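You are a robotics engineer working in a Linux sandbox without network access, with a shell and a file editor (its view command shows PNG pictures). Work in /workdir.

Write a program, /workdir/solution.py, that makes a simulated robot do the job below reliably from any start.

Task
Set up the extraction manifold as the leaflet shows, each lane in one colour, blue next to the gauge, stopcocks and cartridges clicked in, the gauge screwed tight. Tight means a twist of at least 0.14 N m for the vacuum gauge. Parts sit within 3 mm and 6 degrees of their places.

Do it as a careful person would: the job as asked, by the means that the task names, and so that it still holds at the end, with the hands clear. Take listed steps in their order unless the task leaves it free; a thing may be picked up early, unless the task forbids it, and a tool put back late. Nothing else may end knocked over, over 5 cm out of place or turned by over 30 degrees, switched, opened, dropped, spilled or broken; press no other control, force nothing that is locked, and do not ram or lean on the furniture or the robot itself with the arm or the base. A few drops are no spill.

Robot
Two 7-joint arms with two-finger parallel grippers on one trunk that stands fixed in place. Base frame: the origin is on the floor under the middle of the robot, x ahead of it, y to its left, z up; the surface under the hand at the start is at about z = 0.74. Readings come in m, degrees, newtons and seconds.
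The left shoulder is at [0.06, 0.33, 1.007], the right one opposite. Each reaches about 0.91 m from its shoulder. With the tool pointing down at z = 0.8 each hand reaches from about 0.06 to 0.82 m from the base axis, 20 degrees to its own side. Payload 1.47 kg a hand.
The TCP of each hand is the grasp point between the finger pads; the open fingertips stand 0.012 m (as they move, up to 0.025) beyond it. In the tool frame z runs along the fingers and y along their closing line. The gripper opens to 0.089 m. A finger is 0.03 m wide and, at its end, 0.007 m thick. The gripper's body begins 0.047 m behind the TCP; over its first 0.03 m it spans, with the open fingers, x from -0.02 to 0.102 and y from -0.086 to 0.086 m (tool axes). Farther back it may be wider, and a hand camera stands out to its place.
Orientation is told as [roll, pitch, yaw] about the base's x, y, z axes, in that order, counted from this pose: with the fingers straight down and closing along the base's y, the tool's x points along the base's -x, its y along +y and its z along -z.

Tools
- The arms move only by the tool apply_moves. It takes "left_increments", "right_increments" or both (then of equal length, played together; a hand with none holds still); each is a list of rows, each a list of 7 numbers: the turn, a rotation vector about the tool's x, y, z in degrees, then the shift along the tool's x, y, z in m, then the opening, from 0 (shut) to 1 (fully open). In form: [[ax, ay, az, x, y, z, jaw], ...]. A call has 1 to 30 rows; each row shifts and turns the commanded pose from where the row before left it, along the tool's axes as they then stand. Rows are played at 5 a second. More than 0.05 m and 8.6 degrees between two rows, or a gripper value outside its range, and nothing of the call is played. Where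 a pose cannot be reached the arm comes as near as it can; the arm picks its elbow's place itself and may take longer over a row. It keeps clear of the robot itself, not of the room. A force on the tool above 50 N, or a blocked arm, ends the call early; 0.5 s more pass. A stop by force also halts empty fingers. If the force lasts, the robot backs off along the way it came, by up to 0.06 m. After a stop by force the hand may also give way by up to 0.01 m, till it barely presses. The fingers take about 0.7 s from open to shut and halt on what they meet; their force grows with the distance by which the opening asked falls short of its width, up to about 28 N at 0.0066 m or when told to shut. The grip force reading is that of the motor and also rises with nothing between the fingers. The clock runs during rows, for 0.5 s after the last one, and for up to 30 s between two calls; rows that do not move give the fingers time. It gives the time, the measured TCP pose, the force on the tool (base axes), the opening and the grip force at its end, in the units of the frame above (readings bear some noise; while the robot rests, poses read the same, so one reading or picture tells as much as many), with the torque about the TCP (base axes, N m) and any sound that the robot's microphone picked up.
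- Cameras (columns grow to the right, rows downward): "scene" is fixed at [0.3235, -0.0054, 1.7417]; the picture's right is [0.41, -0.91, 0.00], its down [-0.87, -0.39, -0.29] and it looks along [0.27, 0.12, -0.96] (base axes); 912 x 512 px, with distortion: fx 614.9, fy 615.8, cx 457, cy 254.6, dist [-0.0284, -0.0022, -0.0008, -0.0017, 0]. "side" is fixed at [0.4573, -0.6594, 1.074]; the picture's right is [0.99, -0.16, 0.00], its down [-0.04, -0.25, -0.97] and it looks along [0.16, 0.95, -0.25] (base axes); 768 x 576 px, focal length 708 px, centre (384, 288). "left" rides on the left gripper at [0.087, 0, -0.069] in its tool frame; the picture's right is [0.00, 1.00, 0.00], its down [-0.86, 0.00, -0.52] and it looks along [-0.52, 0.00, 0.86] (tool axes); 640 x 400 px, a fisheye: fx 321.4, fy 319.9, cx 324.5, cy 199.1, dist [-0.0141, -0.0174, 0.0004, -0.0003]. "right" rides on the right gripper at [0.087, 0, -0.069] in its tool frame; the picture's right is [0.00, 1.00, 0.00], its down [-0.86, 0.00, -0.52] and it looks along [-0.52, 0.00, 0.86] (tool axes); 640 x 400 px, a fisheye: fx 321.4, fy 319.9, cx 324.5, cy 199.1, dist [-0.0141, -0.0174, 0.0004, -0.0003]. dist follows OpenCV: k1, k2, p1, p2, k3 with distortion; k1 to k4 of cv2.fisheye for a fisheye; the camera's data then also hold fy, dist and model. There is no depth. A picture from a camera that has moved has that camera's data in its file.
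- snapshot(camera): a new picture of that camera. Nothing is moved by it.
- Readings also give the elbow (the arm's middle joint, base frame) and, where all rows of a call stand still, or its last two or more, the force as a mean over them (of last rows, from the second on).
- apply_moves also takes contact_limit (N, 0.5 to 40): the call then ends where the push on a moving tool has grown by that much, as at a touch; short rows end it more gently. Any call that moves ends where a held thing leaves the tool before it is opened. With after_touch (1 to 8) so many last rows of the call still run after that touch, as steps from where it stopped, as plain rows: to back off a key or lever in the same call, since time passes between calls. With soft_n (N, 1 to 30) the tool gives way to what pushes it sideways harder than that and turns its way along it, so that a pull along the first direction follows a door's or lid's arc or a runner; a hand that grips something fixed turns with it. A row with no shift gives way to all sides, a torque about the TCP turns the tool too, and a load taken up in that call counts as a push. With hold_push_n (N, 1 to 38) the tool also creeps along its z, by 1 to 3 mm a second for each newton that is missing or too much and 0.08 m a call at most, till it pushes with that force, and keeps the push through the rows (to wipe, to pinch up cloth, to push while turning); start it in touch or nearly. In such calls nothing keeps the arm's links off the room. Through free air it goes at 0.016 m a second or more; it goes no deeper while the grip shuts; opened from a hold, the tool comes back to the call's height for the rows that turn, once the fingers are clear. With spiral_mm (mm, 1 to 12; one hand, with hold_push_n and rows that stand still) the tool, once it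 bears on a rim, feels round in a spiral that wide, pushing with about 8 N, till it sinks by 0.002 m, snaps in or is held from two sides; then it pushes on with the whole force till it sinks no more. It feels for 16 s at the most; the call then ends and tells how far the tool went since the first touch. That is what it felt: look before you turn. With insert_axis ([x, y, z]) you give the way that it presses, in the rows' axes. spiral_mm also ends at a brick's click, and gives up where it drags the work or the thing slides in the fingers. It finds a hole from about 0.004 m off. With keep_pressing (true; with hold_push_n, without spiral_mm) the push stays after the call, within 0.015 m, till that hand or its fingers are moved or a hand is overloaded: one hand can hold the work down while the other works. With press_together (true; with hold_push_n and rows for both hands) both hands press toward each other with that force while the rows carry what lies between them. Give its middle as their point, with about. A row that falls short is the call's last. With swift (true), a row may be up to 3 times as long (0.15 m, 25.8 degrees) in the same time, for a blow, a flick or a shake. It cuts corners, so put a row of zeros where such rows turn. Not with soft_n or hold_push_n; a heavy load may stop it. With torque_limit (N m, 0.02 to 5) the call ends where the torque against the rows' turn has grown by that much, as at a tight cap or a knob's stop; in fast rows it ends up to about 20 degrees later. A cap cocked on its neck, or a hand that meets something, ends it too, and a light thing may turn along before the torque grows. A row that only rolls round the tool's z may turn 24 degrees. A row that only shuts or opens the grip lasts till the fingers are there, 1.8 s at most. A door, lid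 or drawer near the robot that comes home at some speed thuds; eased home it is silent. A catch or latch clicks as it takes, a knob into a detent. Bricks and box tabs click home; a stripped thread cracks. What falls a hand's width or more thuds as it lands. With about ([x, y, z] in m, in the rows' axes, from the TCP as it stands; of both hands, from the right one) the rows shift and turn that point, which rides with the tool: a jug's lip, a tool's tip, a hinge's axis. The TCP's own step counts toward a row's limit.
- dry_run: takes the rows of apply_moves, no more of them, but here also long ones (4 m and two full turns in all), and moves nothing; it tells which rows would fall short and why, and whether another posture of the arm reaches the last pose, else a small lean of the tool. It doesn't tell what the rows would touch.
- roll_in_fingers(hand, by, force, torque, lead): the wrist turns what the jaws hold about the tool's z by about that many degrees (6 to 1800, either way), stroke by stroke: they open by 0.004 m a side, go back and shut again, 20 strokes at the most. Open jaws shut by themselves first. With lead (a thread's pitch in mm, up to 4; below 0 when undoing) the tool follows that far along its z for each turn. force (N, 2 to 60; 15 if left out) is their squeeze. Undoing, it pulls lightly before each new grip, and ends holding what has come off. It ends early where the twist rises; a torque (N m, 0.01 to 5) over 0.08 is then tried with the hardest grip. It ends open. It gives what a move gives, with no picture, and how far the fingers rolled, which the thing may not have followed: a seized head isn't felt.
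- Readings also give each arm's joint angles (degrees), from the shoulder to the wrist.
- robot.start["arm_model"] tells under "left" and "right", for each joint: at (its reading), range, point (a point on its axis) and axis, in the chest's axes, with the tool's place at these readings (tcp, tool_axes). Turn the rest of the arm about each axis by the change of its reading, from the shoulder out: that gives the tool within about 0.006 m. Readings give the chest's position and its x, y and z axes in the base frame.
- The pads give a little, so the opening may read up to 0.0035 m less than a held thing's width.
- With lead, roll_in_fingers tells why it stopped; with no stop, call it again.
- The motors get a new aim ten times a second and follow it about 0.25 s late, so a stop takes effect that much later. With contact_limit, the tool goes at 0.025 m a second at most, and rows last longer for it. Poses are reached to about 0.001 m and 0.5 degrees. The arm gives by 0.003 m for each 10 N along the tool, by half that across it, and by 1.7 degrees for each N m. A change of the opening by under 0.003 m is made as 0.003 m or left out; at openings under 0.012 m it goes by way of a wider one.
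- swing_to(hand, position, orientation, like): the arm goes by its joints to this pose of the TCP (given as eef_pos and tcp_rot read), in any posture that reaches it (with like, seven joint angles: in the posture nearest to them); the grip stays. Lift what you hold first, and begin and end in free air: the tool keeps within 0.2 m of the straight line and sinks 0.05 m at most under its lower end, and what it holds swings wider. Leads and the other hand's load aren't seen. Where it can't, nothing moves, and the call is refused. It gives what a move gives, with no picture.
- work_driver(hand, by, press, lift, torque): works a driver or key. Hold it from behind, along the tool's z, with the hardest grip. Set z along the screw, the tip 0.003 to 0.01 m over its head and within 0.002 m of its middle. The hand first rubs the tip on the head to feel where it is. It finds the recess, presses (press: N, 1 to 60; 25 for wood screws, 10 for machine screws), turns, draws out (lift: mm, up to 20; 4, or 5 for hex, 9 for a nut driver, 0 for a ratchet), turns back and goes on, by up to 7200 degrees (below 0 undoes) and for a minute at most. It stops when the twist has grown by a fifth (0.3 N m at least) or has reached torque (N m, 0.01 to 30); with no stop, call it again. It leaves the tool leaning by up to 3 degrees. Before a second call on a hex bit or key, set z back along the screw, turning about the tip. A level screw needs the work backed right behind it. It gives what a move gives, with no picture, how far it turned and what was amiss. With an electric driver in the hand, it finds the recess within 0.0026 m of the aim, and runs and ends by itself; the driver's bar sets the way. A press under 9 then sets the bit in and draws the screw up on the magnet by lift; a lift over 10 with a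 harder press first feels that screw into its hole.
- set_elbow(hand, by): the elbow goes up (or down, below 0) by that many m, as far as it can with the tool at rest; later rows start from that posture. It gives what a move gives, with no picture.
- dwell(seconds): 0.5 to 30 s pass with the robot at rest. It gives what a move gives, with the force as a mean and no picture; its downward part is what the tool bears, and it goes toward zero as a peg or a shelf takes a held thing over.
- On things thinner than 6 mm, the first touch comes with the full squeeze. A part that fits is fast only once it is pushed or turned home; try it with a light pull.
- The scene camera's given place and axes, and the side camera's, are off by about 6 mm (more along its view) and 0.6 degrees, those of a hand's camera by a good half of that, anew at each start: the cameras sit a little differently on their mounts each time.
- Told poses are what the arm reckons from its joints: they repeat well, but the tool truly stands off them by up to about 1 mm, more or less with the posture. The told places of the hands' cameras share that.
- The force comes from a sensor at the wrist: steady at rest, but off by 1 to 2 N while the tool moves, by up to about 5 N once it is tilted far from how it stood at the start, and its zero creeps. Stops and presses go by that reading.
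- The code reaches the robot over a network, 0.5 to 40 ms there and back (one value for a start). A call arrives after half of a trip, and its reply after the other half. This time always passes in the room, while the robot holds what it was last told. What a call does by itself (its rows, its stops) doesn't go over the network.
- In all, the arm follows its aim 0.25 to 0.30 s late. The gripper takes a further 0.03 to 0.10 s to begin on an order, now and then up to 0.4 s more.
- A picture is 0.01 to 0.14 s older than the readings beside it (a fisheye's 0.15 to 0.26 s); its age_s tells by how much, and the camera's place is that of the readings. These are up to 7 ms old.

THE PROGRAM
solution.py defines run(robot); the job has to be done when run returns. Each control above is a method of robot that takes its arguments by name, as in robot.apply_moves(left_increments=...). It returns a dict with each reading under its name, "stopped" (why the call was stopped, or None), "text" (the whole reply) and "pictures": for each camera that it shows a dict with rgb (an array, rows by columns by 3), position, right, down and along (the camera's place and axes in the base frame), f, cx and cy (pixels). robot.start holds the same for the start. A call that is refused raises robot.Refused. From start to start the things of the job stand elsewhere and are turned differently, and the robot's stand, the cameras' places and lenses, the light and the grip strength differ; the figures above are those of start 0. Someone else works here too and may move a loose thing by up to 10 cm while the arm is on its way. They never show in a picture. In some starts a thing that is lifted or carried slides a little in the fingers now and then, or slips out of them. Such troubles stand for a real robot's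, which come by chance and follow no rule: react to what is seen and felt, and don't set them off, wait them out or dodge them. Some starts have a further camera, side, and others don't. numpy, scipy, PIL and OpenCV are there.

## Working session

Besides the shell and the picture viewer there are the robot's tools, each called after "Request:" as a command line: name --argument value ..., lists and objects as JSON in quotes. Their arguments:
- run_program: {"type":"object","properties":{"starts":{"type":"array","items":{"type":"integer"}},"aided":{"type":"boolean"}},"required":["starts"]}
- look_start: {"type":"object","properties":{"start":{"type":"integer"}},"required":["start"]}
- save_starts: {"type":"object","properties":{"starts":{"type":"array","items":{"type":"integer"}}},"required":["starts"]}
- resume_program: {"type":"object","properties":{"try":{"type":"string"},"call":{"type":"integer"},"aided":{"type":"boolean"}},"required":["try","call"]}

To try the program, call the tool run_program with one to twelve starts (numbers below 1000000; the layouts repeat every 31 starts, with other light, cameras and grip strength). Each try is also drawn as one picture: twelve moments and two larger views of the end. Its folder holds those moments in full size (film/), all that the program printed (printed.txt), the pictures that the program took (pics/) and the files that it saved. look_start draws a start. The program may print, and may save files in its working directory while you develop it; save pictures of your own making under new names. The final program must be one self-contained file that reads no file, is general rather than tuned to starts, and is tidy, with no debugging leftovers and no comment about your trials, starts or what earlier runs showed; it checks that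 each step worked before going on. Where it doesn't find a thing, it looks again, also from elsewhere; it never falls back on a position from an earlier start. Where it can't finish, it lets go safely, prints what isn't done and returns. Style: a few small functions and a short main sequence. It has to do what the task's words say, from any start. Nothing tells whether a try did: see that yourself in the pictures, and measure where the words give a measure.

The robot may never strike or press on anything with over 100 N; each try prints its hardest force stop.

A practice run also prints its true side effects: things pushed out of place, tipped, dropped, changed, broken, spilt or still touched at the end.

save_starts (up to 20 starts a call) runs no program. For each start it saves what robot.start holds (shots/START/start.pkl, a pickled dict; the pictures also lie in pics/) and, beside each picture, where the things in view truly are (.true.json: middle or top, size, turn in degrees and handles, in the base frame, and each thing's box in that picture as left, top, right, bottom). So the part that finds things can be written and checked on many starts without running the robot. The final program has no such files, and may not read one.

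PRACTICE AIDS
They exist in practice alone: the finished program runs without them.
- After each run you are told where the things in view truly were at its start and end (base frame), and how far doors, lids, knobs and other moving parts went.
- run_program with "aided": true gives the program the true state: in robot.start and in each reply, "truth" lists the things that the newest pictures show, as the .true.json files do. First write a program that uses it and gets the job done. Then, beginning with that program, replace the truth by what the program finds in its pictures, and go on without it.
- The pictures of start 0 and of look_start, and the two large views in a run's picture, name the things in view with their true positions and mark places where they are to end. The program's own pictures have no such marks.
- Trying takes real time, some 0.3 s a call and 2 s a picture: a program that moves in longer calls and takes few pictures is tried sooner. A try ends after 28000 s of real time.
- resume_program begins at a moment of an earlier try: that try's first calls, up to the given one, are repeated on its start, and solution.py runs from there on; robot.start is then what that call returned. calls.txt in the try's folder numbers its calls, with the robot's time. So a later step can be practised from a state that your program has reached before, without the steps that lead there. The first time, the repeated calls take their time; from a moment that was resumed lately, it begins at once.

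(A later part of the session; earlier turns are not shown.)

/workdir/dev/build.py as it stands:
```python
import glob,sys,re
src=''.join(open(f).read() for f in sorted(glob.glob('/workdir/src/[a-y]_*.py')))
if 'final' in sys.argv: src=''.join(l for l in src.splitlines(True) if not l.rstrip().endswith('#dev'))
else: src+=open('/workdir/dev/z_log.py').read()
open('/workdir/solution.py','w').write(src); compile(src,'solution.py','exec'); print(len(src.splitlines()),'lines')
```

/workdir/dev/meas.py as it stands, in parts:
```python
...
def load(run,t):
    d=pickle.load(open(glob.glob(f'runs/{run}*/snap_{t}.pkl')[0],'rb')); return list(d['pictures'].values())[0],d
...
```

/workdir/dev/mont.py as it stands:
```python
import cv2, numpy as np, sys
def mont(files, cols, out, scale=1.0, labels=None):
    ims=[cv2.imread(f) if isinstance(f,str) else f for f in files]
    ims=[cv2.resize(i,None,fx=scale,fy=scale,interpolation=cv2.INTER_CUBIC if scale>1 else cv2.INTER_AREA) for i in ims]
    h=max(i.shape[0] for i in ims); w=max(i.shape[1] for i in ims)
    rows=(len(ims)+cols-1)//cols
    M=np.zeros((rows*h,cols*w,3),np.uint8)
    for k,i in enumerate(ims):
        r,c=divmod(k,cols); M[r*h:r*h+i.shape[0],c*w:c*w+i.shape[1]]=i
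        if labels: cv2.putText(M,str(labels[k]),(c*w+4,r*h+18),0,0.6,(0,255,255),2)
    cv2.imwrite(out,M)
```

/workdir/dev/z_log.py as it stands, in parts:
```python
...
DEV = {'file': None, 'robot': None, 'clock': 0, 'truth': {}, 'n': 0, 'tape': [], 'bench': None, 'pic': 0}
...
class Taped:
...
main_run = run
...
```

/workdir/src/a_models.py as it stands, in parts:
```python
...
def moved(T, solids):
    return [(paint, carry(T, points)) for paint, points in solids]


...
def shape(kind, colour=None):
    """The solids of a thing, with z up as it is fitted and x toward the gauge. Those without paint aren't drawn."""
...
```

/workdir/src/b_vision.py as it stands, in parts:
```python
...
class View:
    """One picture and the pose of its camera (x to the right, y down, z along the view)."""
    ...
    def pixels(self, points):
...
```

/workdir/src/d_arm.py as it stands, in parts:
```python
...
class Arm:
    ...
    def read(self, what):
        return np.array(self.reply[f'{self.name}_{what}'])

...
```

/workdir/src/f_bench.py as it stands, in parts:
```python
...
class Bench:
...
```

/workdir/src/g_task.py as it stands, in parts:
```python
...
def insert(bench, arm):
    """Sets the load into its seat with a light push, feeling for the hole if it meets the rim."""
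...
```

```bash
cd /workdir; cut -c1-900 runs/011_start0/log.txt | head -8; wc -l src/*; cat > dev/replay.py <<'E'
"""replay(run): runs the current sources on a recorded tape (as long as the calls stay the same)."""
import sys,glob,pickle,os
sys.path.insert(0,'/workdir/dev')
from mont import mont
for f in sorted(glob.glob('/workdir/src/[a-y]_*.py'))+['/workdir/dev/z_log.py']: exec(compile(open(f).read(),f,'exec'))
class End(BaseException): pass
class Tape:
    offline=True
    class Refused(Exception): pass
    def __init__(s,run,stop=None):
        s.start,s.tape=pickle.load(open(glob.glob(f'/workdir/runs/{run}*/tape.pkl')[0],'rb')); s.i=0; s.stop=stop
    def __getattr__(s,name):
        def call(**kw):
            if s.i>=len(s.tape) or s.i==s.stop: raise End()
            n,k,r=s.tape[s.i]; s.i+=1
            if n!=name: print('DIVERGED at',s.i,n,name); raise End()
            if isinstance(r,str): raise s.Refused(r)
            return r
        return call
VIEWS=[]; BENCH=[]
_vi=View.__init__
def _init(s,*a): _vi(s,*a); VIEWS.append(s); s.truth=dict(DEV['truth'])
View.__init__=_init
_bi=Bench.__init__
def _binit(s,*a): _bi(s,*a); BENCH.append(s)
Bench.__init__=_binit
def replay(run,stop=None,quiet=True):
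    DEV['file']=open('/tmp/replay.log','w') if quiet else sys.stdout
    try: main_run(Taped(Tape(run,stop)))
    except End: return sys.exc_info()[2]
    except Exception: print(traceback.format_exc()[-400:]); return sys.exc_info()[2]
def frame(tb,name):
    out=None
    while tb:
        if tb.tb_frame.f_code.co_name==name: out=tb.tb_frame.f_locals
        tb=tb.tb_next
    return out
def draw(v,things,scale=1):
    im=cv2.resize(v.picture['rgb'][...,::-1],None,fx=scale,fy=scale,interpolation=cv2.INTER_CUBIC)
    for t in things:
        for p,pts in (moved(t.pose,t.solids) if isinstance(t,Thing) else t):
            if p is None: continue
            uv=(v.pixels(pts)+0.5)*scale-0.5
            cv2.polylines(im,[cv2.convexHull(np.int32(uv*16))],True,(255,0,255),1,cv2.LINE_AA,4)
    return im
def relief_image(r):
    h=np.uint8(np.clip((r.grown[0]-0.736)/0.15,0,1)**0.5*255); return cv2.applyColorMap(h.T[::-1,::-1].copy(),cv2.COLORMAP_VIRIDIS)
E
cat > dev/pics.py <<'E'
import sys,glob,pickle; sys.path.insert(0,'/workdir/dev')
from mont import *
start,tape=pickle.load(open(glob.glob(f'/workdir/runs/{sys.argv[1]}*/tape.pkl')[0],'rb'))
P=[None]+[list(r['pictures'].values())[0]['rgb'][...,::-1] for n,k,r in tape if n=='snapshot']
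ids=[int(a) for a in sys.argv[2].split(',')]
mont([cv2.resize(P[i],(640,400)) if P[i].shape[0]>400 else P[i].copy() for i in ids],int(sys.argv[3]) if len(sys.argv)>3 else 3,'/workdir/view/a.png',float(sys.argv[4]) if len(sys.argv)>4 else 0.75,ids)
E
python3 dev/pics.py 011 1,2,3,4 2 0.8
```

```text
    6 #3 p1 survey the rack@[0.431 0.196 0.77 ] the lid@[0.676 0.472 0.77 ] the gauge@[ 0.534 -0.039  0.792] the blue cartridge@[ 0.44  -0.424  0.749] the blue stopcock@[ 0.477 -0.447  0.746] the blue cartridge@[ 0.496 -0.423  0.749] the blue cartridge@[ 0.642 -0.156  0.749] the blue stopcock@[ 0.424 -0.447  0.746] the blue stopcock@[0.547 0.052 0.746] the blue tube@[ 0.631 -0.077  0.805] the green stopcock@[0.669 0.035 0.746] the green cartridge@[ 0.584 -0.037  0.793] the green tube@[ 0.722 -0.075  0.805] the yellow cartridge@[ 0.583 -0.152  0.749] the yellow stopcock@[0.721 0.005 0.772] the yellow tube@[ 0.584 -0.078  0.805] the red stopcock@[0.629 0.003 0.772] the red cartridge@[ 0.63  -0.037  0.793] the red tube@[ 0.677 -0.076  0.805] tank 0.72 tray 0.69
   20 #12 p4 calibrate left 7 7 [-1.348  4.975  1.58 ] [-0.164 -0.102 -0.029]
   20 #12 p4 Traceback (most recent call last):
  File "solution.py", line 1349, in run
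    try: main_run(Taped(robot))
         ~~~~~~~~^^^^^^^^^^^^^^
  File "solution.py", line 1294, in run
    T = bench.calibrate(bench.left, rack, lanes_of('rack'))
  168 src/a_models.py
  170 src/b_vision.py
  120 src/c_find.py
  151 src/d_arm.py
  174 src/e_plan.py
  191 src/f_bench.py
  334 src/g_task.py
 1308 totalTraceback (most recent call last):
  File "/workdir/dev/pics.py", line 3, in <module>
    start,tape=pickle.load(open(glob.glob(f'/workdir/runs/{sys.argv[1]}*/tape.pkl')[0],'rb'))
                                ~~~~~~~~~~~~~~~~~~~~~~~~~~~~~~~~~~~~~~~~~~~~~~~~~~~^^^
IndexError: list index out of range
```

View /workdir/view/a.png

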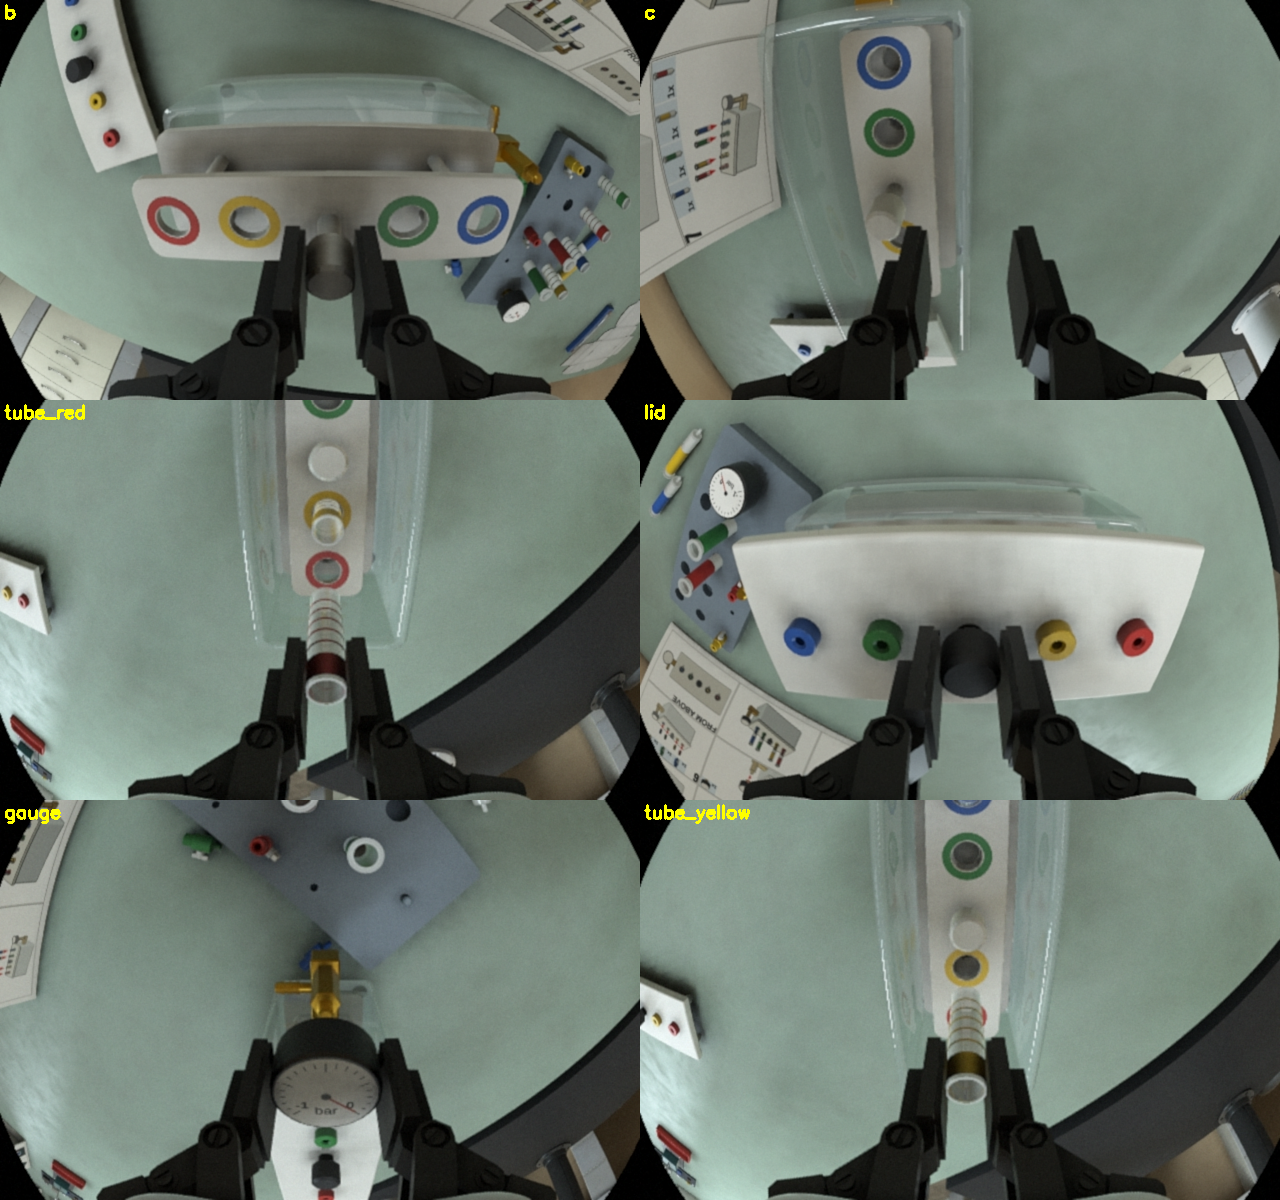

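```bash
cd /workdir; ls; ls runs runs/011_start0; cat dev/z_log.py; tail -20 runs/011_start0/log.txt; cat dev/build.py
```

```text
dev
pics
runs
shots
solution.py
src
start0
view
runs:
003_start0
004_start0
005_start0
006_start0
007_start0
008_start1
008_start13
008_start23
008_start27
008_start5
008_start9
009_start12
009_start20
010_start28
011_start0

runs/011_start0:
calls.txt
film
film.png
log.txt
pics
printed.txt
solution.py


# ---- development wrapper
import pickle, time, traceback, os
np.set_printoptions(precision=3, suppress=True, linewidth=200)
NAMES = {'tube': 'collection tube', 'rack': 'tube rack', 'lid': 'manifold lid', 'tank': 'manifold tank', 'gauge': 'vacuum gauge'}
MID = {'tube': 34, 'stopcock': 8.5, 'cartridge': 29, 'rack': 38, 'lid': 28, 'gauge': 18, 'tank': 55}
DEV = {'file': None, 'robot': None, 'clock': 0, 'truth': {}, 'n': 0, 'tape': [], 'bench': None, 'pic': 0}

def true_error(thing):
    t = DEV['truth'].get(((thing.colour + ' ') if thing.colour else '') + NAMES.get(thing.kind, thing.kind))
    if not t: return ''
    c = carry(thing.pose, [0.024 * (thing.kind == 'tank'), 0, MID[thing.kind] * MM])
    return ' [err %s yaw %.1f tilt %s]' % (((c - t['centre']) / MM).round(1), wrap(bearing(thing.pose[:3, 0]) + (thing.twist or 0) - t['yaw']), t['tilt'])

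def log(*words, check=None):
    text = ' '.join('%.3f' % w if isinstance(w, float) else str(w) for w in words).replace('np.float64', '').replace('np.float32', '').replace('array', '')
    if isinstance(check, tuple): check = Thing(check[0], None, check[1])
    if isinstance(check, Thing): text += true_error(check)
    print('%5.0f #%d p%d %s' % (DEV['clock'], DEV['n'], DEV['pic'], text), file=DEV['file'], flush=True)

class Taped:
    def __init__(self, robot): self._r, self.start, self.Refused = robot, robot.start, robot.Refused
    def __getattr__(self, name):
        def call(**kw):
            DEV['n'] += 1
            try: reply = getattr(self._r, name)(**kw)
            except self.Refused as e:
                DEV['tape'].append((name, kw, str(e))); log('REFUSED', name, e); raise
            DEV['tape'].append((name, kw, reply)); DEV['clock'] = reply.get('clock', DEV['clock'])
            if name == 'snapshot': DEV['pic'] += 1
            if reply.get('truth'): DEV['truth'].update({t['name']: t for t in reply['truth']})
            if 'hold_push_n' in kw or name == 'roll_in_fingers' or reply.get('stopped') and 'contact_limit' not in kw:
                log('   text:', [l for l in reply['text'].split('\n') if not l.startswith(('left', 'right', 'chest', 'clock'))])
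            return reply
        return call

main_run = run
def run(robot):
    DEV['file'] = open('log.txt', 'w'); t0 = time.process_time()
    try: main_run(Taped(robot))
    except Exception:
        log(traceback.format_exc()); print(traceback.format_exc()[-500:])
    finally:
        log('END cpu', time.process_time() - t0)
        if not hasattr(robot, 'offline'): pickle.dump((dict(robot.start), DEV['tape']), open('tape.pkl', 'wb'))
    6 #3 p1 survey the rack@[0.431 0.196 0.77 ] the lid@[0.676 0.472 0.77 ] the gauge@[ 0.534 -0.039  0.792] the blue cartridge@[ 0.44  -0.424  0.749] the blue stopcock@[ 0.477 -0.447  0.746] the blue cartridge@[ 0.496 -0.423  0.749] the blue cartridge@[ 0.642 -0.156  0.749] the blue stopcock@[ 0.424 -0.447  0.746] the blue stopcock@[0.547 0.052 0.746] the blue tube@[ 0.631 -0.077  0.805] the green stopcock@[0.669 0.035 0.746] the green cartridge@[ 0.584 -0.037  0.793] the green tube@[ 0.722 -0.075  0.805] the yellow cartridge@[ 0.583 -0.152  0.749] the yellow stopcock@[0.721 0.005 0.772] the yellow tube@[ 0.584 -0.078  0.805] the red stopcock@[0.629 0.003 0.772] the red cartridge@[ 0.63  -0.037  0.793] the red tube@[ 0.677 -0.076  0.805] tank 0.72 tray 0.69
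   20 #12 p4 calibrate left 7 7 [-1.348  4.975  1.58 ] [-0.164 -0.102 -0.029]
   20 #12 p4 Traceback (most recent call last):
  File "solution.py", line 1349, in run
    try: main_run(Taped(robot))
         ~~~~~~~~^^^^^^^^^^^^^^
  File "solution.py", line 1294, in run
    T = bench.calibrate(bench.left, rack, lanes_of('rack'))
  File "solution.py", line 906, in calibrate
    raise Trouble(f'the {arm.name} camera does not see the rack clearly')
<run_path>.Trouble: the left camera does not see the rack clearly

   20 #12 p4 END cpu 4.166
import glob,sys,re
src=''.join(open(f).read() for f in sorted(glob.glob('/workdir/src/[a-y]_*.py')))
if 'final' in sys.argv: src=''.join(l for l in src.splitlines(True) if not l.rstrip().endswith('#dev'))
else: src+=open('/workdir/dev/z_log.py').read()
open('/workdir/solution.py','w').write(src); compile(src,'solution.py','exec'); print(len(src.splitlines()),'lines')
```

```bash
cd /workdir; cat src/a_models.py src/b_vision.py
```

```text
"""Sets up the extraction manifold: rack, tubes, lid, gauge, stopcocks and cartridges.

Poses are 4 x 4 matrices in the base frame. Each thing is described as a few convex solids. It is found by drawing
those solids as a camera would see them and matching the drawing with the picture. The same solids make up a relief
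of the bench, against which grasps and ways are checked.
"""
import functools
import itertools
from collections import namedtuple
from dataclasses import dataclass, replace

import cv2
import numpy as np
from numpy.linalg import inv, norm
from scipy.optimize import least_squares
from scipy.spatial.transform import Rotation

MM = 0.001
TABLE, TRAY_TOP = 0.74, 0.762
CORNER = np.array([0.15, -0.6])  # the near right corner of the part of the bench that is looked at
LANES = {'blue': 74, 'green': 35.5, 'yellow': -35.5, 'red': -74}  # mm along the tank, toward the gauge
HUES = {'blue': (225, 0.53), 'green': (126, 0.35), 'yellow': (41, 0.63), 'red': (0, 0.57)}  # hue, saturation
TONES = {'light': 1, 'pale': 0.3, 'none': 0, 'dark': -1}

# In mm. Of all kinds: the height of the top, the width in the grip, the height of the seat over the bench, and how
# far above its seat the thing meets the rim. Of the small parts also: the middle of the colour, where the part is
# held when it lies, and its height in the tray.
Kind = namedtuple('Kind', 'top width seat entry band waist stowed', defaults=(0, 0, 0))
KINDS = {
    'rack': Kind(76, 18, 10, 85),
    'tube': Kind(68, 16, 14, 36, 59, 56, 6),
    'lid': Kind(56, 22, 80, 15),
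    'gauge': Kind(36, 42, 102, 7),
    'stopcock': Kind(24, 13, 118.5, 7, 10, 17.5, 22),
    'cartridge': Kind(64, 15, 142.5, 6, 41, 32, 12),
}
PARTS = ('tube', 'stopcock', 'cartridge')


class Trouble(Exception):
    """Something did not go as planned."""


# ---------------------------------------------------------------- geometry

def pose(position=(0, 0, 0), axes=np.eye(3)):
    T = np.zeros((*np.broadcast_shapes(np.shape(position)[:-1], np.shape(axes)[:-2]), 4, 4))
    T[..., :3, :3], T[..., :3, 3], T[..., 3, 3] = axes, position, 1
    return T


def shift(x=0, y=0, z=0):
    """A shift in mm."""
    return pose(np.stack(np.broadcast_arrays(x, y, z), -1) * MM)


def rotation(axis, degrees):
    i, j = {'x': (1, 2), 'y': (2, 0), 'z': (0, 1)}[axis]
    R = np.tile(np.eye(3), (*np.shape(degrees), 1, 1))
    R[..., i, i] = R[..., j, j] = np.cos(np.radians(degrees))
    R[..., j, i] = np.sin(np.radians(degrees))
    R[..., i, j] = -R[..., j, i]
    return R


def turn(axis, degrees):
    return pose(axes=rotation(axis, degrees))


def flat(x, y, z, yaw):
    return pose([x, y, z], rotation('z', yaw))


def carry(T, points):
    return np.asarray(points) @ T[:3, :3].T + T[:3, 3]


def bearing(v):
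    return np.degrees(np.arctan2(v[..., 1], v[..., 0]))


def wrap(degrees):
    return (degrees + 180) % 360 - 180


def apart(p, q):
    """The distance between two points, seen from above."""
    return norm(np.asarray(p)[..., :2] - np.asarray(q)[..., :2], axis=-1)


# ---------------------------------------------------------------- shapes (mm)

def rod(paint, z0, z1, radius, x=0, y=0):
    a = np.linspace(0, 2 * np.pi, 24, endpoint=False)
    return paint, MM * np.array([[x + radius * np.cos(t), y + radius * np.sin(t), z] for z in (z0, z1) for t in a])


def box(paint, xs, ys, zs):
    return paint, MM * np.array(list(itertools.product(xs, ys, zs)))


def moved(T, solids):
    return [(paint, carry(T, points)) for paint, points in solids]


def ring(colour):
    return [rod(colour, 39.8, 40, 13.2, LANES[colour]), rod('none', 40, 40.2, 10.2, LANES[colour])]


def port(colour):
    return [rod(colour, 30.5, 38, 7.5, LANES[colour])]


HANDLE = [box('light', (6.4, 10), (-3, 3), (6, 12)), box('light', (10, 13.2), (-1.6, 1.6), (2.5, 15.5))]
BRASS = [box('yellow', (99, 147), (-8, 8), (48, 68)), box('yellow', (121.3, 127.7), (9, 33), (54, 59)),
         rod('yellow', 68, 101, 7, 137), rod('yellow', 101, 111, 3.5, 137)]
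FEET = [rod('dark', 1, 1.5, 6.5, x, y) for x in (-87, 87) for y in (-30.5, 30.5)]
WALLS = [box(None, (-99, 99), (s * 35, s * 42), (0, 95)) for s in (-1, 1)]
WALLS += [box(None, (s * 92, s * 99), (-42, 42), (0, 95)) for s in (-1, 1)]


@functools.cache
def shape(kind, colour=None):
    """The solids of a thing, with z up as it is fitted and x toward the gauge. Those without paint aren't drawn."""
    if kind == 'stopcock':
        return [rod(colour, -7, 0, 2), rod(colour, 0, 16, 6.5), rod(colour, 16, 24, 5.2)]
    if kind == 'cartridge':
        return [rod('light', -6, 0, 2), rod('light', 0, 22.5, 7.5), rod(colour, 22.5, 59.5, 7.5),
                rod('light', 59.5, 62.5, 7.5), rod('light', 62.5, 64, 9.5), rod('none', 64, 64.1, 6.3)]
    if kind == 'tube':
        return [rod('pale', 2, 52, 8), rod(colour, 52, 66, 8), rod('light', 66, 68, 8), rod('pale', 68, 68.1, 6.7)]
    if kind == 'gauge':
        return [rod(None, 0, 12, 8), rod('dark', 12, 35.8, 21), rod('light', 35.8, 36, 19.5)]
    if kind == 'rack':
        return [box(None, (-91.5, 91.5), (-33.5, 33.5), (0, 4)), box('light', (-91.5, 91.5), (-23, 23), (37, 39)),
                *sum(map(ring, LANES), []), rod(None, 40, 76, 9)]
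    if kind == 'lid':
        return [box(None, (-102, 102), (-44, 44), (0, 30)), *sum(map(port, LANES), []), rod('dark', 36, 56, 11)]
    if kind == 'tank':
        return BRASS + FEET + WALLS
    return [box('slate', (-116.5, 116.5), (-56.5, 56.5), (0, 22))]


@dataclass(eq=False)
class Thing:
    kind: str
    colour: str = None
    pose: np.ndarray = None
    score: float = 0  # how well it matched the picture
    twist: float = None  # where a stopcock's handle points, about its own z

    def __str__(self):
        return f'the {self.colour} {self.kind}' if self.colour else f'the {self.kind}'

    @property
    def solids(self):
        return shape(self.kind, self.colour) + ([] if self.twist is None else moved(turn('z', self.twist), HANDLE))

    @property
    def lying(self):
        return abs(self.pose[2, 2]) < 0.5

    @property
    def middle(self):
        return self.at(KINDS[self.kind].band if self.kind in PARTS else 30)

    def at(self, height):
        return carry(self.pose, [0, 0, height * MM])


# ---------------------------------------------------------------- seeing

Match = namedtuple('Match', 'score pose weight')  # how well a drawing fits (up to 1), where, and how much it explains


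class View:
    """One picture and the pose of its camera (x to the right, y down, z along the view)."""

    def __init__(self, picture, camera):
        self.picture, self.camera, self.eye, self.layers, self.patches = picture, camera, camera[:3, 3], {}, {}
        rgb = picture['rgb'].astype(np.float32)
        bench = cv2.remap(rgb, self.grid((0.3, -0.45), (50, 90), TABLE, 0.01), None, cv2.INTER_NEAREST)
        lit = bench[bench.min(-1) > 45]
        tint = np.median(lit, 0) if len(lit) else 140
        self.rgb = cv2.GaussianBlur(rgb * 140 / tint, (0, 0), 0.6)  # the bench comes out a neutral grey

    def pixels(self, points):
        pic, k = self.picture, self.picture['dist']
        x, y, z = np.moveaxis((points - self.eye) @ self.camera[:3, :3], -1, 0)
        if pic['model'] == 'fisheye':
            r = np.hypot(x, y) + 1e-9
            t = np.arctan2(r, z)
            gain = t * np.polyval([*k[3::-1], 1], np.minimum(t, 1.3) ** 2) / r
            u, v = x * gain, y * gain
        else:
            x, y = x / z, y / z
            rr = x * x + y * y
            gain = np.polyval([k[4], k[1], k[0], 1], rr)
            u = x * gain + 2 * k[2] * x * y + k[3] * (rr + 2 * x * x)
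            v = y * gain + 2 * k[3] * x * y + k[2] * (rr + 2 * y * y)
        return np.stack([pic['f'] * u + pic['cx'], pic['fy'] * v + pic['cy']], -1)

    def shows(self, points):
        where = self.pixels(points)
        return np.all((where > 5) & (where < np.subtract(self.rgb.shape[1::-1], 5)))

    def onto(self, points, z):
        """Where the rays through these points meet the level z."""
        ray = np.asarray(points) - self.eye
        return self.eye + ray * (z - self.eye[2]) / np.minimum(ray[..., 2:], -0.01)

    def layer(self, name):
        """How much each pixel looks like a paint, from 0 to 1; 'tone' is its brightness."""
        if name not in self.layers:
            top = self.rgb.max(-1)
            if name == 'tone':
                layer = np.log(self.rgb.mean(-1) + 8) / 0.3
            elif name == 'slate':
                blue = cv2.GaussianBlur(self.rgb @ np.float32([-0.7, -0.3, 1]) / (top + 20), (0, 0), 1)
                layer = np.clip((blue - 0.025) / 0.035, 0, 1) * (top > 30)
            elif name == 'paper':
                layer = cv2.GaussianBlur(self.rgb @ np.float32([1, -1, 0]) / (top + 20), (0, 0), 2) > 0.07
            else:
                hue, strength = HUES[name]
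                off = np.abs(wrap(cv2.cvtColor(self.rgb, cv2.COLOR_RGB2HSV)[..., 0] - hue))
                saturation = (top - self.rgb.min(-1)) / (top + 20) / strength
                layer = np.clip((saturation - 0.3) / 0.35, 0, 1) * np.clip(((40 if name == 'green' else 22) - off) / 8, 0, 1)
            self.layers[name] = layer.astype(np.float32)
        return self.layers[name]

    def erase(self, name, solids):
        """Takes solids that are accounted for out of a layer."""
        for _, points in solids:
            outline = cv2.convexHull(np.int32(self.pixels(points)))
            cv2.fillConvexPoly(self.layer(name), outline, 0)
            cv2.polylines(self.layer(name), [outline], True, 0, 3)
        self.patches.pop(name, None)

    def grid(self, corner, size, z, step):
        """The pixels of a grid on the level z, whose columns run along x and rows along y."""
        x, y = np.meshgrid(corner[0] + step * np.arange(size[0]), corner[1] + step * np.arange(size[1]))
        return self.pixels(np.stack([x, y, np.full_like(x, z)], -1)).astype(np.float32)

    def from_above(self, names, *grid):
        where = self.grid(*grid)
        return [cv2.remap(self.layer(name), where, None, cv2.INTER_LINEAR) for name in names]

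    def bench(self):
        return self.grid(CORNER, (560, 840), TRAY_TOP, 1.5 * MM)

    def spots(self, colour, z, least=20):
        """The middles of the patches of a colour (of at least so many mm²), taken to lie on the level z."""
        if colour not in self.patches:
            mask = cv2.remap(self.layer(colour), self.bench, None, cv2.INTER_LINEAR) > 0.3
            _, _, stats, middles = cv2.connectedComponentsWithStats(mask.astype(np.uint8))
            self.patches[colour] = sorted(zip(1.5 ** 2 * stats[1:, 4], map(tuple, CORNER + 1.5 * MM * middles[1:])))
        return [self.onto([*m, TRAY_TOP], z) for area, m in self.patches[colour][::-1] if least < area < 6000]


def edges(image):
    return np.tanh((cv2.GaussianBlur(image, (0, 0), 1) - cv2.GaussianBlur(image, (0, 0), 4)) / 0.15)


def summit(values):
    """Where a parabola through three values has its top, counted from the middle one."""
    a, b, c = values
    return np.clip(0.5 * (a - c) / min(a - 2 * b + c, -1e-9), -1, 1)


def match(view, solids, T, reach, step, floor=0.0):
    """Slides a drawing of the solids, cut off at the floor, over the picture to where it fits best."""
    placed = [(paint, np.maximum(points, [-9, -9, floor])) for paint, points in moved(T, solids) if paint]
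    placed.sort(key=lambda solid: -norm(solid[1].mean(0) - view.eye))
    z = np.mean([points[:, 2].mean() for _, points in placed])
    outlines = [(paint, view.onto(points, z)[:, :2]) for paint, points in placed]
    extent = np.vstack([outline for _, outline in outlines])
    corner = extent.min(0) - 8 * step
    size = np.minimum(np.ptp(extent, axis=0) / step + 17, 600).astype(int)
    names = sorted({'tone' if paint in TONES else paint for paint, _ in placed})
    pad = int(reach / step) + 1
    fit, full = 0, 1e-9
    for name, patch in zip(names, view.from_above(names, corner - pad * step, size + 2 * pad, z, step)):
        drawing = np.zeros(size[::-1], np.float32)
        for paint, outline in outlines:
            value = TONES.get(paint, 0) if name == 'tone' else int(paint == name)
            cv2.fillConvexPoly(drawing, cv2.convexHull(np.int32((outline - corner) / step * 16)), value, cv2.LINE_8, 4)
        drawing, weight = edges(drawing), 0.4 if name == 'tone' else 1
        fit = fit + weight * cv2.matchTemplate(edges(patch), drawing, cv2.TM_CCORR)
        full += weight * np.sum(drawing ** 2)
    row, col = np.add(np.unravel_index(fit[1:-1, 1:-1].argmax(), (2 * pad - 1,) * 2), 1)
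    slide = np.array([col + summit(fit[row, col - 1:col + 2]), row + summit(fit[row - 1:row + 2, col])]) - pad
    weight = fit[row, col] / np.sqrt(full) * step / (view.eye[2] - z)
    return Match(fit[row, col] / full, pose([*slide * step, 0]) @ T, weight)


def best(matches):
    return max(matches, key=lambda m: m.score, default=Match(0, None, 0))


def swivel(view, solids, T, degrees, step, floor=0.0):
    """Improves a pose by turning it about the vertical, in steps that are halved from the given one."""
    found = match(view, solids, T, 5 * step, step, floor)
    for angle in degrees / np.array([1, 2, 4, 8]):
        middle = pose(carry(found.pose, np.vstack([points for _, points in solids]).mean(0)))
        tries = middle @ turn('z', [-angle, angle]) @ inv(middle) @ found.pose
        found = best([found] + [match(view, solids, T, 3 * step, step, floor) for T in tries])
    return found


def sightings(view, marks, T, reach):
    """For each mark that is clearly seen: its middle on the thing, and its ray in the camera's frame."""
    seen = []
    for mark in marks:
        found = match(view, mark, match(view, mark, T, reach, 0.7 * MM).pose, 1.5 * MM, 0.35 * MM)
        middle = np.mean([points.mean(0) for _, points in mark], 0)
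        if found.score > (0.25 if mark[0][0] == 'dark' else 0.45) and view.shows(carry(found.pose, middle)):
            ray = carry(inv(view.camera) @ found.pose, middle)
            seen.append((view, middle, ray / norm(ray)))
    return seen


def adjust(seen, T, height_doubt=0.5 * MM, mount_doubt=1e-4):
    """Fits a level thing's pose, and a correction of the camera's mount, to sightings of its marks.

    Returns both, and how many sightings agree with them."""
    def unpack(x):
        return (shift(*x[:3]) @ T @ turn('z', x[3]),
                pose(x[4:7] * MM, Rotation.from_rotvec(x[7:], degrees=True).as_matrix()))

    def misses(x):
        thing, mount = unpack(x)
        points = [carry(inv(view.camera @ mount) @ thing, middle) for view, middle, _ in seen]
        return np.reshape([p / norm(p) - ray for p, (_, _, ray) in zip(points, seen)], (-1, 3)) / 0.002

    doubts = np.array([30, 30, height_doubt / MM, 10, *np.multiply([3, 3, 5, 0.4, 0.4, 0.4], mount_doubt)])
    x = least_squares(lambda x: np.r_[misses(x * doubts).ravel(), x], np.zeros(10), loss='soft_l1').x * doubts
    return *unpack(x), int(np.sum(norm(misses(x), axis=-1) < 6))
```

```bash
cd /workdir; cat src/c_find.py src/d_arm.py
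```

```text
# ---------------------------------------------------------------- finding things

def find_by_lanes(view, solids, step):
    """A thing with the four coloured lanes, guessed from each pair of patches that lie the right distance apart."""
    z = TABLE + np.mean([points[:, 2].mean() for paint, points in solids if paint in LANES])
    guesses = []
    for a, b in itertools.combinations(LANES, 2):
        for p, q in itertools.product(view.spots(a, z), view.spots(b, z)):
            if abs(norm(p - q) / MM - LANES[a] + LANES[b]) < 6:
                guesses.append(flat(*p[:2], TABLE, bearing(p - q)) @ shift(-LANES[a]))
    found = best(match(view, solids, T, 4 * step, step) for T in guesses)
    return swivel(view, solids, found.pose, 3, step) if guesses else found


def find_by_brass(view, solids, step):
    """The tank, guessed from each brass-coloured patch."""
    guesses = [match(view, solids, flat(*p[:2], TABLE, yaw) @ shift(-127), 6 * step, step)
               for p in view.spots('yellow', TABLE + 0.07, 250) for yaw in range(0, 360, 10)]
    return best(swivel(view, solids, m.pose, 4, step) for m in sorted(guesses, key=lambda m: -m.score)[:4])


def find_tray(view, step):
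    mask = cv2.remap(view.layer('slate'), view.bench, None, cv2.INTER_LINEAR) > 0.5
    mask = cv2.morphologyEx(mask.astype(np.uint8), cv2.MORPH_OPEN, np.ones((5, 5)))
    solids, guesses = shape('tray'), []
    for outline in cv2.findContours(mask, cv2.RETR_EXTERNAL, cv2.CHAIN_APPROX_SIMPLE)[0]:
        middle, (a, b), yaw = cv2.minAreaRect(outline)
        if a * b > 4500:
            T = flat(*CORNER + np.multiply(middle, 1.5 * MM), TABLE, yaw + 90 * (b > a))
            guesses.append(swivel(view, solids, match(view, solids, T, 0.03, step).pose, 4, step))
    return best(guesses)


def find_backdrop(view, things):
    """A cautious relief of whatever large thing stands at the back of the bench, such as the leaflet."""
    for thing in things:
        view.erase('paper', moved(thing.pose, thing.solids))
    mask = view.from_above(['paper'], CORNER, Relief.SIZE, TABLE, Relief.CELL)[0] > 0.5
    mask = cv2.morphologyEx(mask.astype(np.uint8), cv2.MORPH_CLOSE, np.ones((7, 7)))
    mask = cv2.morphologyEx(mask, cv2.MORPH_OPEN, np.ones((25, 25)))
    mask[:, :int(0.4 / Relief.CELL)] = 0
    return TABLE - 0.004 + np.minimum(5 * Relief.CELL * cv2.distanceTransform(mask, cv2.DIST_L2, 3), 0.35)


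def level_under(point, supports):
    """The height of the surface below a point: the bench, or the top of one of the supports."""
    for support in supports:
        slab = support.solids[0][1]
        if np.all(np.abs(carry(inv(support.pose), point)[:2]) < slab[:, :2].max(0)):
            return support.pose[2, 3] + slab[:, 2].max()
    return TABLE


def laid(kind, floor):
    """The pose of a part that lies along x."""
    return pose([0, 0, floor + KINDS[kind].width / 2 * MM]) @ turn('y', 88 if kind == 'cartridge' else 90)


def stances(kind, floor):
    """The ways in which a part may rest on a level, as poses over the origin, and how likely each is."""
    odds = (1 if floor == TABLE else 0.85) * (0.85 if kind == 'tube' else 1)
    ways = [(turn('z', yaw) @ laid(kind, floor), odds) for yaw in range(0, 360, 30)]
    if floor == TRAY_TOP:
        ways.append((pose([0, 0, TABLE + KINDS[kind].stowed * MM]), 1))
    if kind == 'cartridge':
        ways.append((pose([0, 0, floor + KINDS[kind].top * MM]) @ turn('x', 180), 0.9 * odds))
    return ways


def find_part(view, colour, spot, supports, step):
    """The part and the stance that explain a coloured patch best."""
    around = np.array([[0, 0, 0], [0.02, 0, 0], [-0.02, 0, 0], [0, 0.02, 0], [0, -0.02, 0]])
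    floors = {round(level_under(view.onto(spot, z) + d, supports), 3) for z in (0.75, 0.8, 0.86) for d in around}
    guesses = []
    for kind, floor in itertools.product(PARTS, floors):
        for stance, odds in stances(kind, floor):
            part = Thing(kind, colour, stance)
            T = pose(view.onto(spot, part.middle[2]) - part.middle) @ stance
            if abs(level_under(T[:3, 3], supports) - floor) < 0.03:
                part.score, part.pose, weight = match(view, part.solids, T, 10 * MM, 1.5 * step, floor)
                if abs(level_under(part.middle, supports) - floor) < 0.002:
                    guesses.append((weight * odds, part, floor, odds))
    finer = []
    for _, part, floor, odds in sorted(guesses, key=lambda guess: -guess[0])[:4]:
        found = (swivel(view, part.solids, part.pose, 10, step, floor) if part.lying
                 else match(view, part.solids, part.pose, 3 * step, step, floor))
        finer.append((found.weight * odds, replace(part, pose=found.pose, score=found.score * odds)))
    return max(finer, key=lambda guess: guess[0], default=(0, Thing('tube')))[1]


def find_handle(view, stopcock, under=(), floor=0.0):
    """The stopcock, with the direction of its handle and its place fitted closely."""
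    def fit(twist):
        solids = replace(stopcock, twist=twist).solids + list(under)
        found = match(view, solids, stopcock.pose, 1.2 * MM, 0.3 * MM, floor)
        return found.weight, twist, found

    twist = max(map(fit, np.arange(60, 301, 20) if stopcock.lying else np.arange(0, 360, 15)))[1]
    _, twist, found = max(map(fit, twist + np.arange(-10, 11, 2)))
    return replace(stopcock, pose=found.pose, score=found.score, twist=twist)


def find_parts(view, wanted, supports, step):
    """The small parts at the wanted places. Each one found is taken out of the picture, so that those it touches show."""
    parts = []
    for colour in LANES:
        tried = []
        while spots := [p for p in view.spots(colour, TRAY_TOP + 0.01)
                        if wanted(p) and all(apart(p, q) > 3 * MM for q in tried)]:
            tried.append(spots[0])
            part = find_part(view, colour, spots[0], supports, step)
            if part.score > 0.4:
                if part.kind == 'stopcock' and step < MM:
                    fitted = find_handle(view, part, floor=level_under(part.middle, supports))
                    part = replace(fitted, score=max(part.score, fitted.score))
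                parts.append(part)
                view.erase(colour, moved(part.pose, part.solids))
    return parts


# ---------------------------------------------------------------- the arms

OPEN = 0.089
DOWN = turn('y', 180)
LINKS = [(0, 0, 0), (0, 0, 0), (0.0525, 0, 0.293), (-0.0775, 0, 0.3426), (0, 0, 0), (-0.076, 0, 0.097), (0, 0, 0.1497)]
CAMERA = pose([0.087, 0, -0.069], np.array([[0, 1, 0], [-0.8557, 0, -0.5175], [-0.5175, 0, 0.8557]]).T)
FINGER = [((-15, 15), (0, 7), (-12, 0)), ((-15, 15), (0, 12.5), (-38, -12)), ((-10, 10), (0, 20), (-46, -38)),
          ((-7, 7), (0, 31), (-52, -46)), ((-7, 7), (0, 41), (-58, -52)), ((-7, 7), (0, 50), (-72, -58))]
PALM = [((-30, 30), (-54, 54), (-70, -46)), ((-41, 41), (-55, 55), (-120, -70)), ((-61, -33), (-30, 30), (-124, -76)),
        ((30, 115), (-17, 17), (-104, -55)), ((-48, 48), (-48, 48), (-260, -120))]


def shoulder(side):
    return np.array([0.06, 0.33 * side, 1.007])


def fingertip(gap):
    """How far the fingertips stand beyond the TCP at an opening."""
    return np.interp(gap, [0, 0.013, 0.027, 0.044, 0.067, 0.089], [0.0247, 0.0254, 0.0256, 0.024, 0.020, 0.0128])


def shell(xs, ys, zs, spacing):
    """Points all over the faces of a box given in mm."""
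    ticks = [np.linspace(a, b, int(abs(b - a) / spacing) + 2) for a, b in (xs, ys, zs)]
    points = np.stack(np.meshgrid(*ticks), -1).reshape(-1, 3)
    return MM * points[np.any((points == points.min(0)) | (points == points.max(0)), axis=1)]


def outline(thing):
    """Points all over a thing, in its own frame."""
    return np.vstack([shell(*np.array([points.min(0), points.max(0)]).T / MM, 10) for _, points in thing.solids])


@functools.cache
def hand_points(gap):
    finger = np.vstack([shell(*part, 7) for part in FINGER]) + [0, gap / 2, fingertip(gap)]
    return np.vstack([finger, finger * [1, -1, 1], *(shell(*part, 16) for part in PALM)])


def forward(side, joints):
    """The tool's pose for each row of joint angles."""
    R, p = np.eye(3), shoulder(side)
    for axis, angle, link in zip('zyzyzyz', joints.T, LINKS):
        R = R @ rotation(axis, -side * angle if axis == 'z' else angle)
        p = p + R @ link
    return pose(p, R * [-1, -1, 1])


def zyz(R):
    return np.degrees([np.arctan2(R[:, 1, 2], R[:, 0, 2]), np.arccos(np.clip(R[:, 2, 2], -1, 1)),
                       np.arctan2(R[:, 2, 1], -R[:, 2, 0])])


def inverse(side, tools, flare):
    """Joint angles for tool poses, with the elbow swung out by so many degrees, and the strain of each posture."""
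    z = tools[:, :3, 2]
    wrist = target = tools[:, :3, 3] - 0.2467 * z - shoulder(side)
    for _ in range(12):
        d = norm(wrist, axis=-1)
        bend = np.arccos(np.clip((d * d - 0.2977 ** 2 - 0.3513 ** 2) / (2 * 0.2977 * 0.3513), -1, 1))
        lean = np.arccos(wrist[:, 2] / d) - np.arctan2(0.3513 * np.sin(bend), 0.2977 + 0.3513 * np.cos(bend))
        upper = (Rotation.from_rotvec(-side * flare * wrist / d[:, None], degrees=True).as_matrix()
                 @ rotation('z', bearing(wrist)) @ rotation('y', np.degrees(lean) - 10.16))
        fore = upper @ rotation('y', np.degrees(bend) + 22.91)
        offset = fore[:, :, 2] - z * np.sum(fore[:, :, 2] * z, -1, keepdims=True)
        miss = target - 0.076 * offset / (norm(offset, axis=-1, keepdims=True) + 1e-9) - wrist
        wrist = wrist + 0.7 * miss
    q = np.stack([*zyz(upper), np.degrees(bend) + 22.91, *zyz(fore.transpose(0, 2, 1) @ tools[:, :3, :3] * [-1, -1, 1])], -1)
    q[:, :3] = np.where(np.abs(q[:, 2:3]) > 90, wrap(q[:, :3] * [1, -1, 1] + [180, 0, 180]), q[:, :3])
    q[:, ::2] *= -side
    spare = np.min([q[:, 3] - 38, 165 - q[:, 3], q[:, 5] - 14, 150 - q[:, 5], 168 - np.abs(q[:, ::2]).max(-1)], 0)
    strain = flare / 15 + np.abs(q[:, 2]) / 60 + np.maximum(15 - spare, 0) / 5
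    return q, np.where((spare > 0) & (norm(miss, axis=-1) < 2 * MM), strain, np.inf)


def posture(side, tools):
    """The easiest joint angles for each tool pose, and their strain; that is infinite for a pose out of reach."""
    joints, strains = zip(*(inverse(side, tools, flare) for flare in (0, 30, 60)))
    pick = np.argmin(strains, 0), np.arange(len(tools))
    return np.array(joints)[pick], np.array(strains)[pick]


class Arm:
    def __init__(self, robot, name):
        self.robot, self.name, self.side = robot, name, 1 if name == 'left' else -1
        self.reply, self.mount, self.gap = robot.start, CAMERA, OPEN
        self.load = None  # the thing held, with its pose in the tool's frame
        self.heard = ''

    def read(self, what):
        return np.array(self.reply[f'{self.name}_{what}'])

    @property
    def tool(self):
        roll, pitch, yaw = self.read('tcp_rot')
        return pose(self.read('eef_pos')) @ turn('z', yaw) @ turn('y', pitch) @ turn('x', roll) @ DOWN

    @property
    def points(self):
        """Points all over the hand and what it holds, in the tool's frame."""
        hand = hand_points(round(max(self.gap, float(self.read('grip_width'))), 3))
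        return np.vstack([hand, carry(self.load.pose, outline(self.load))]) if self.load else hand

    def call(self, control, **arguments):
        """Runs one of the robot's controls. Returns why it stopped early, if it did."""
        try:
            self.reply = getattr(self.robot, control)(**arguments)
        except self.robot.Refused as refusal:
            raise Trouble(f'the {self.name} arm refused a move: {refusal}') from None
        self.heard += ''.join(line for line in self.reply['text'].splitlines() if 'heard' in line)
        if self.load and self.gap == 0 and self.read('grip_width') < 0.004:
            lost, self.load = self.load, None
            raise Trouble(f'{lost} slipped out of the fingers')
        return self.reply['stopped']

    def play(self, rows, **options):
        rows = [[*map(float, row), min(float(self.gap) / OPEN, 1)] for row in rows]
        for first in range(0, len(rows), 30):
            if stopped := self.call('apply_moves', **{f'{self.name}_increments': rows[first:first + 30]}, **options):
                return stopped

    def rest(self, rows=2, **options):
        return self.play(np.zeros((rows, 6)), **options)

    def grip(self, gap):
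        self.gap = gap
        self.rest(3)
        return float(self.read('grip_width'))

    def move(self, goal, step=0.02, **options):
        """Moves the tool in a straight line."""
        way = inv(self.tool) @ goal
        swing = Rotation.from_matrix(way[:3, :3]).as_rotvec(degrees=True)
        count = int(max(norm(way[:3, 3]) / step, norm(swing) / 8)) + 1
        slides = Rotation.from_rotvec(-np.outer(np.arange(count), swing) / count, degrees=True).apply(way[:3, 3] / count)
        return self.play([[*swing / count, *slide] for slide in slides] + [np.zeros(6)], **options)

    def swing(self, joints, goal):
        """Goes to a pose by the joints."""
        R = goal[:3, :3] @ DOWN[:3, :3]
        yaw = bearing(R[:, 0]) if abs(R[2, 0]) < 0.9999 else bearing(R[:, 1]) - 90
        R = rotation('z', -yaw) @ R
        angles = np.degrees([np.arctan2(-R[1, 2], R[1, 1]), np.arctan2(-R[2, 0], R[0, 0])]).tolist() + [float(wrap(yaw))]
        if stopped := self.call('swing_to', hand=self.name, position=goal[:3, 3].tolist(), orientation=angles, like=joints.tolist()):
            raise Trouble(f'the {self.name} arm was stopped on its way: {stopped}')

    def look(self):
        self.rest()
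        return View(self.robot.snapshot(camera=self.name)['pictures'][self.name], self.tool @ self.mount)
```

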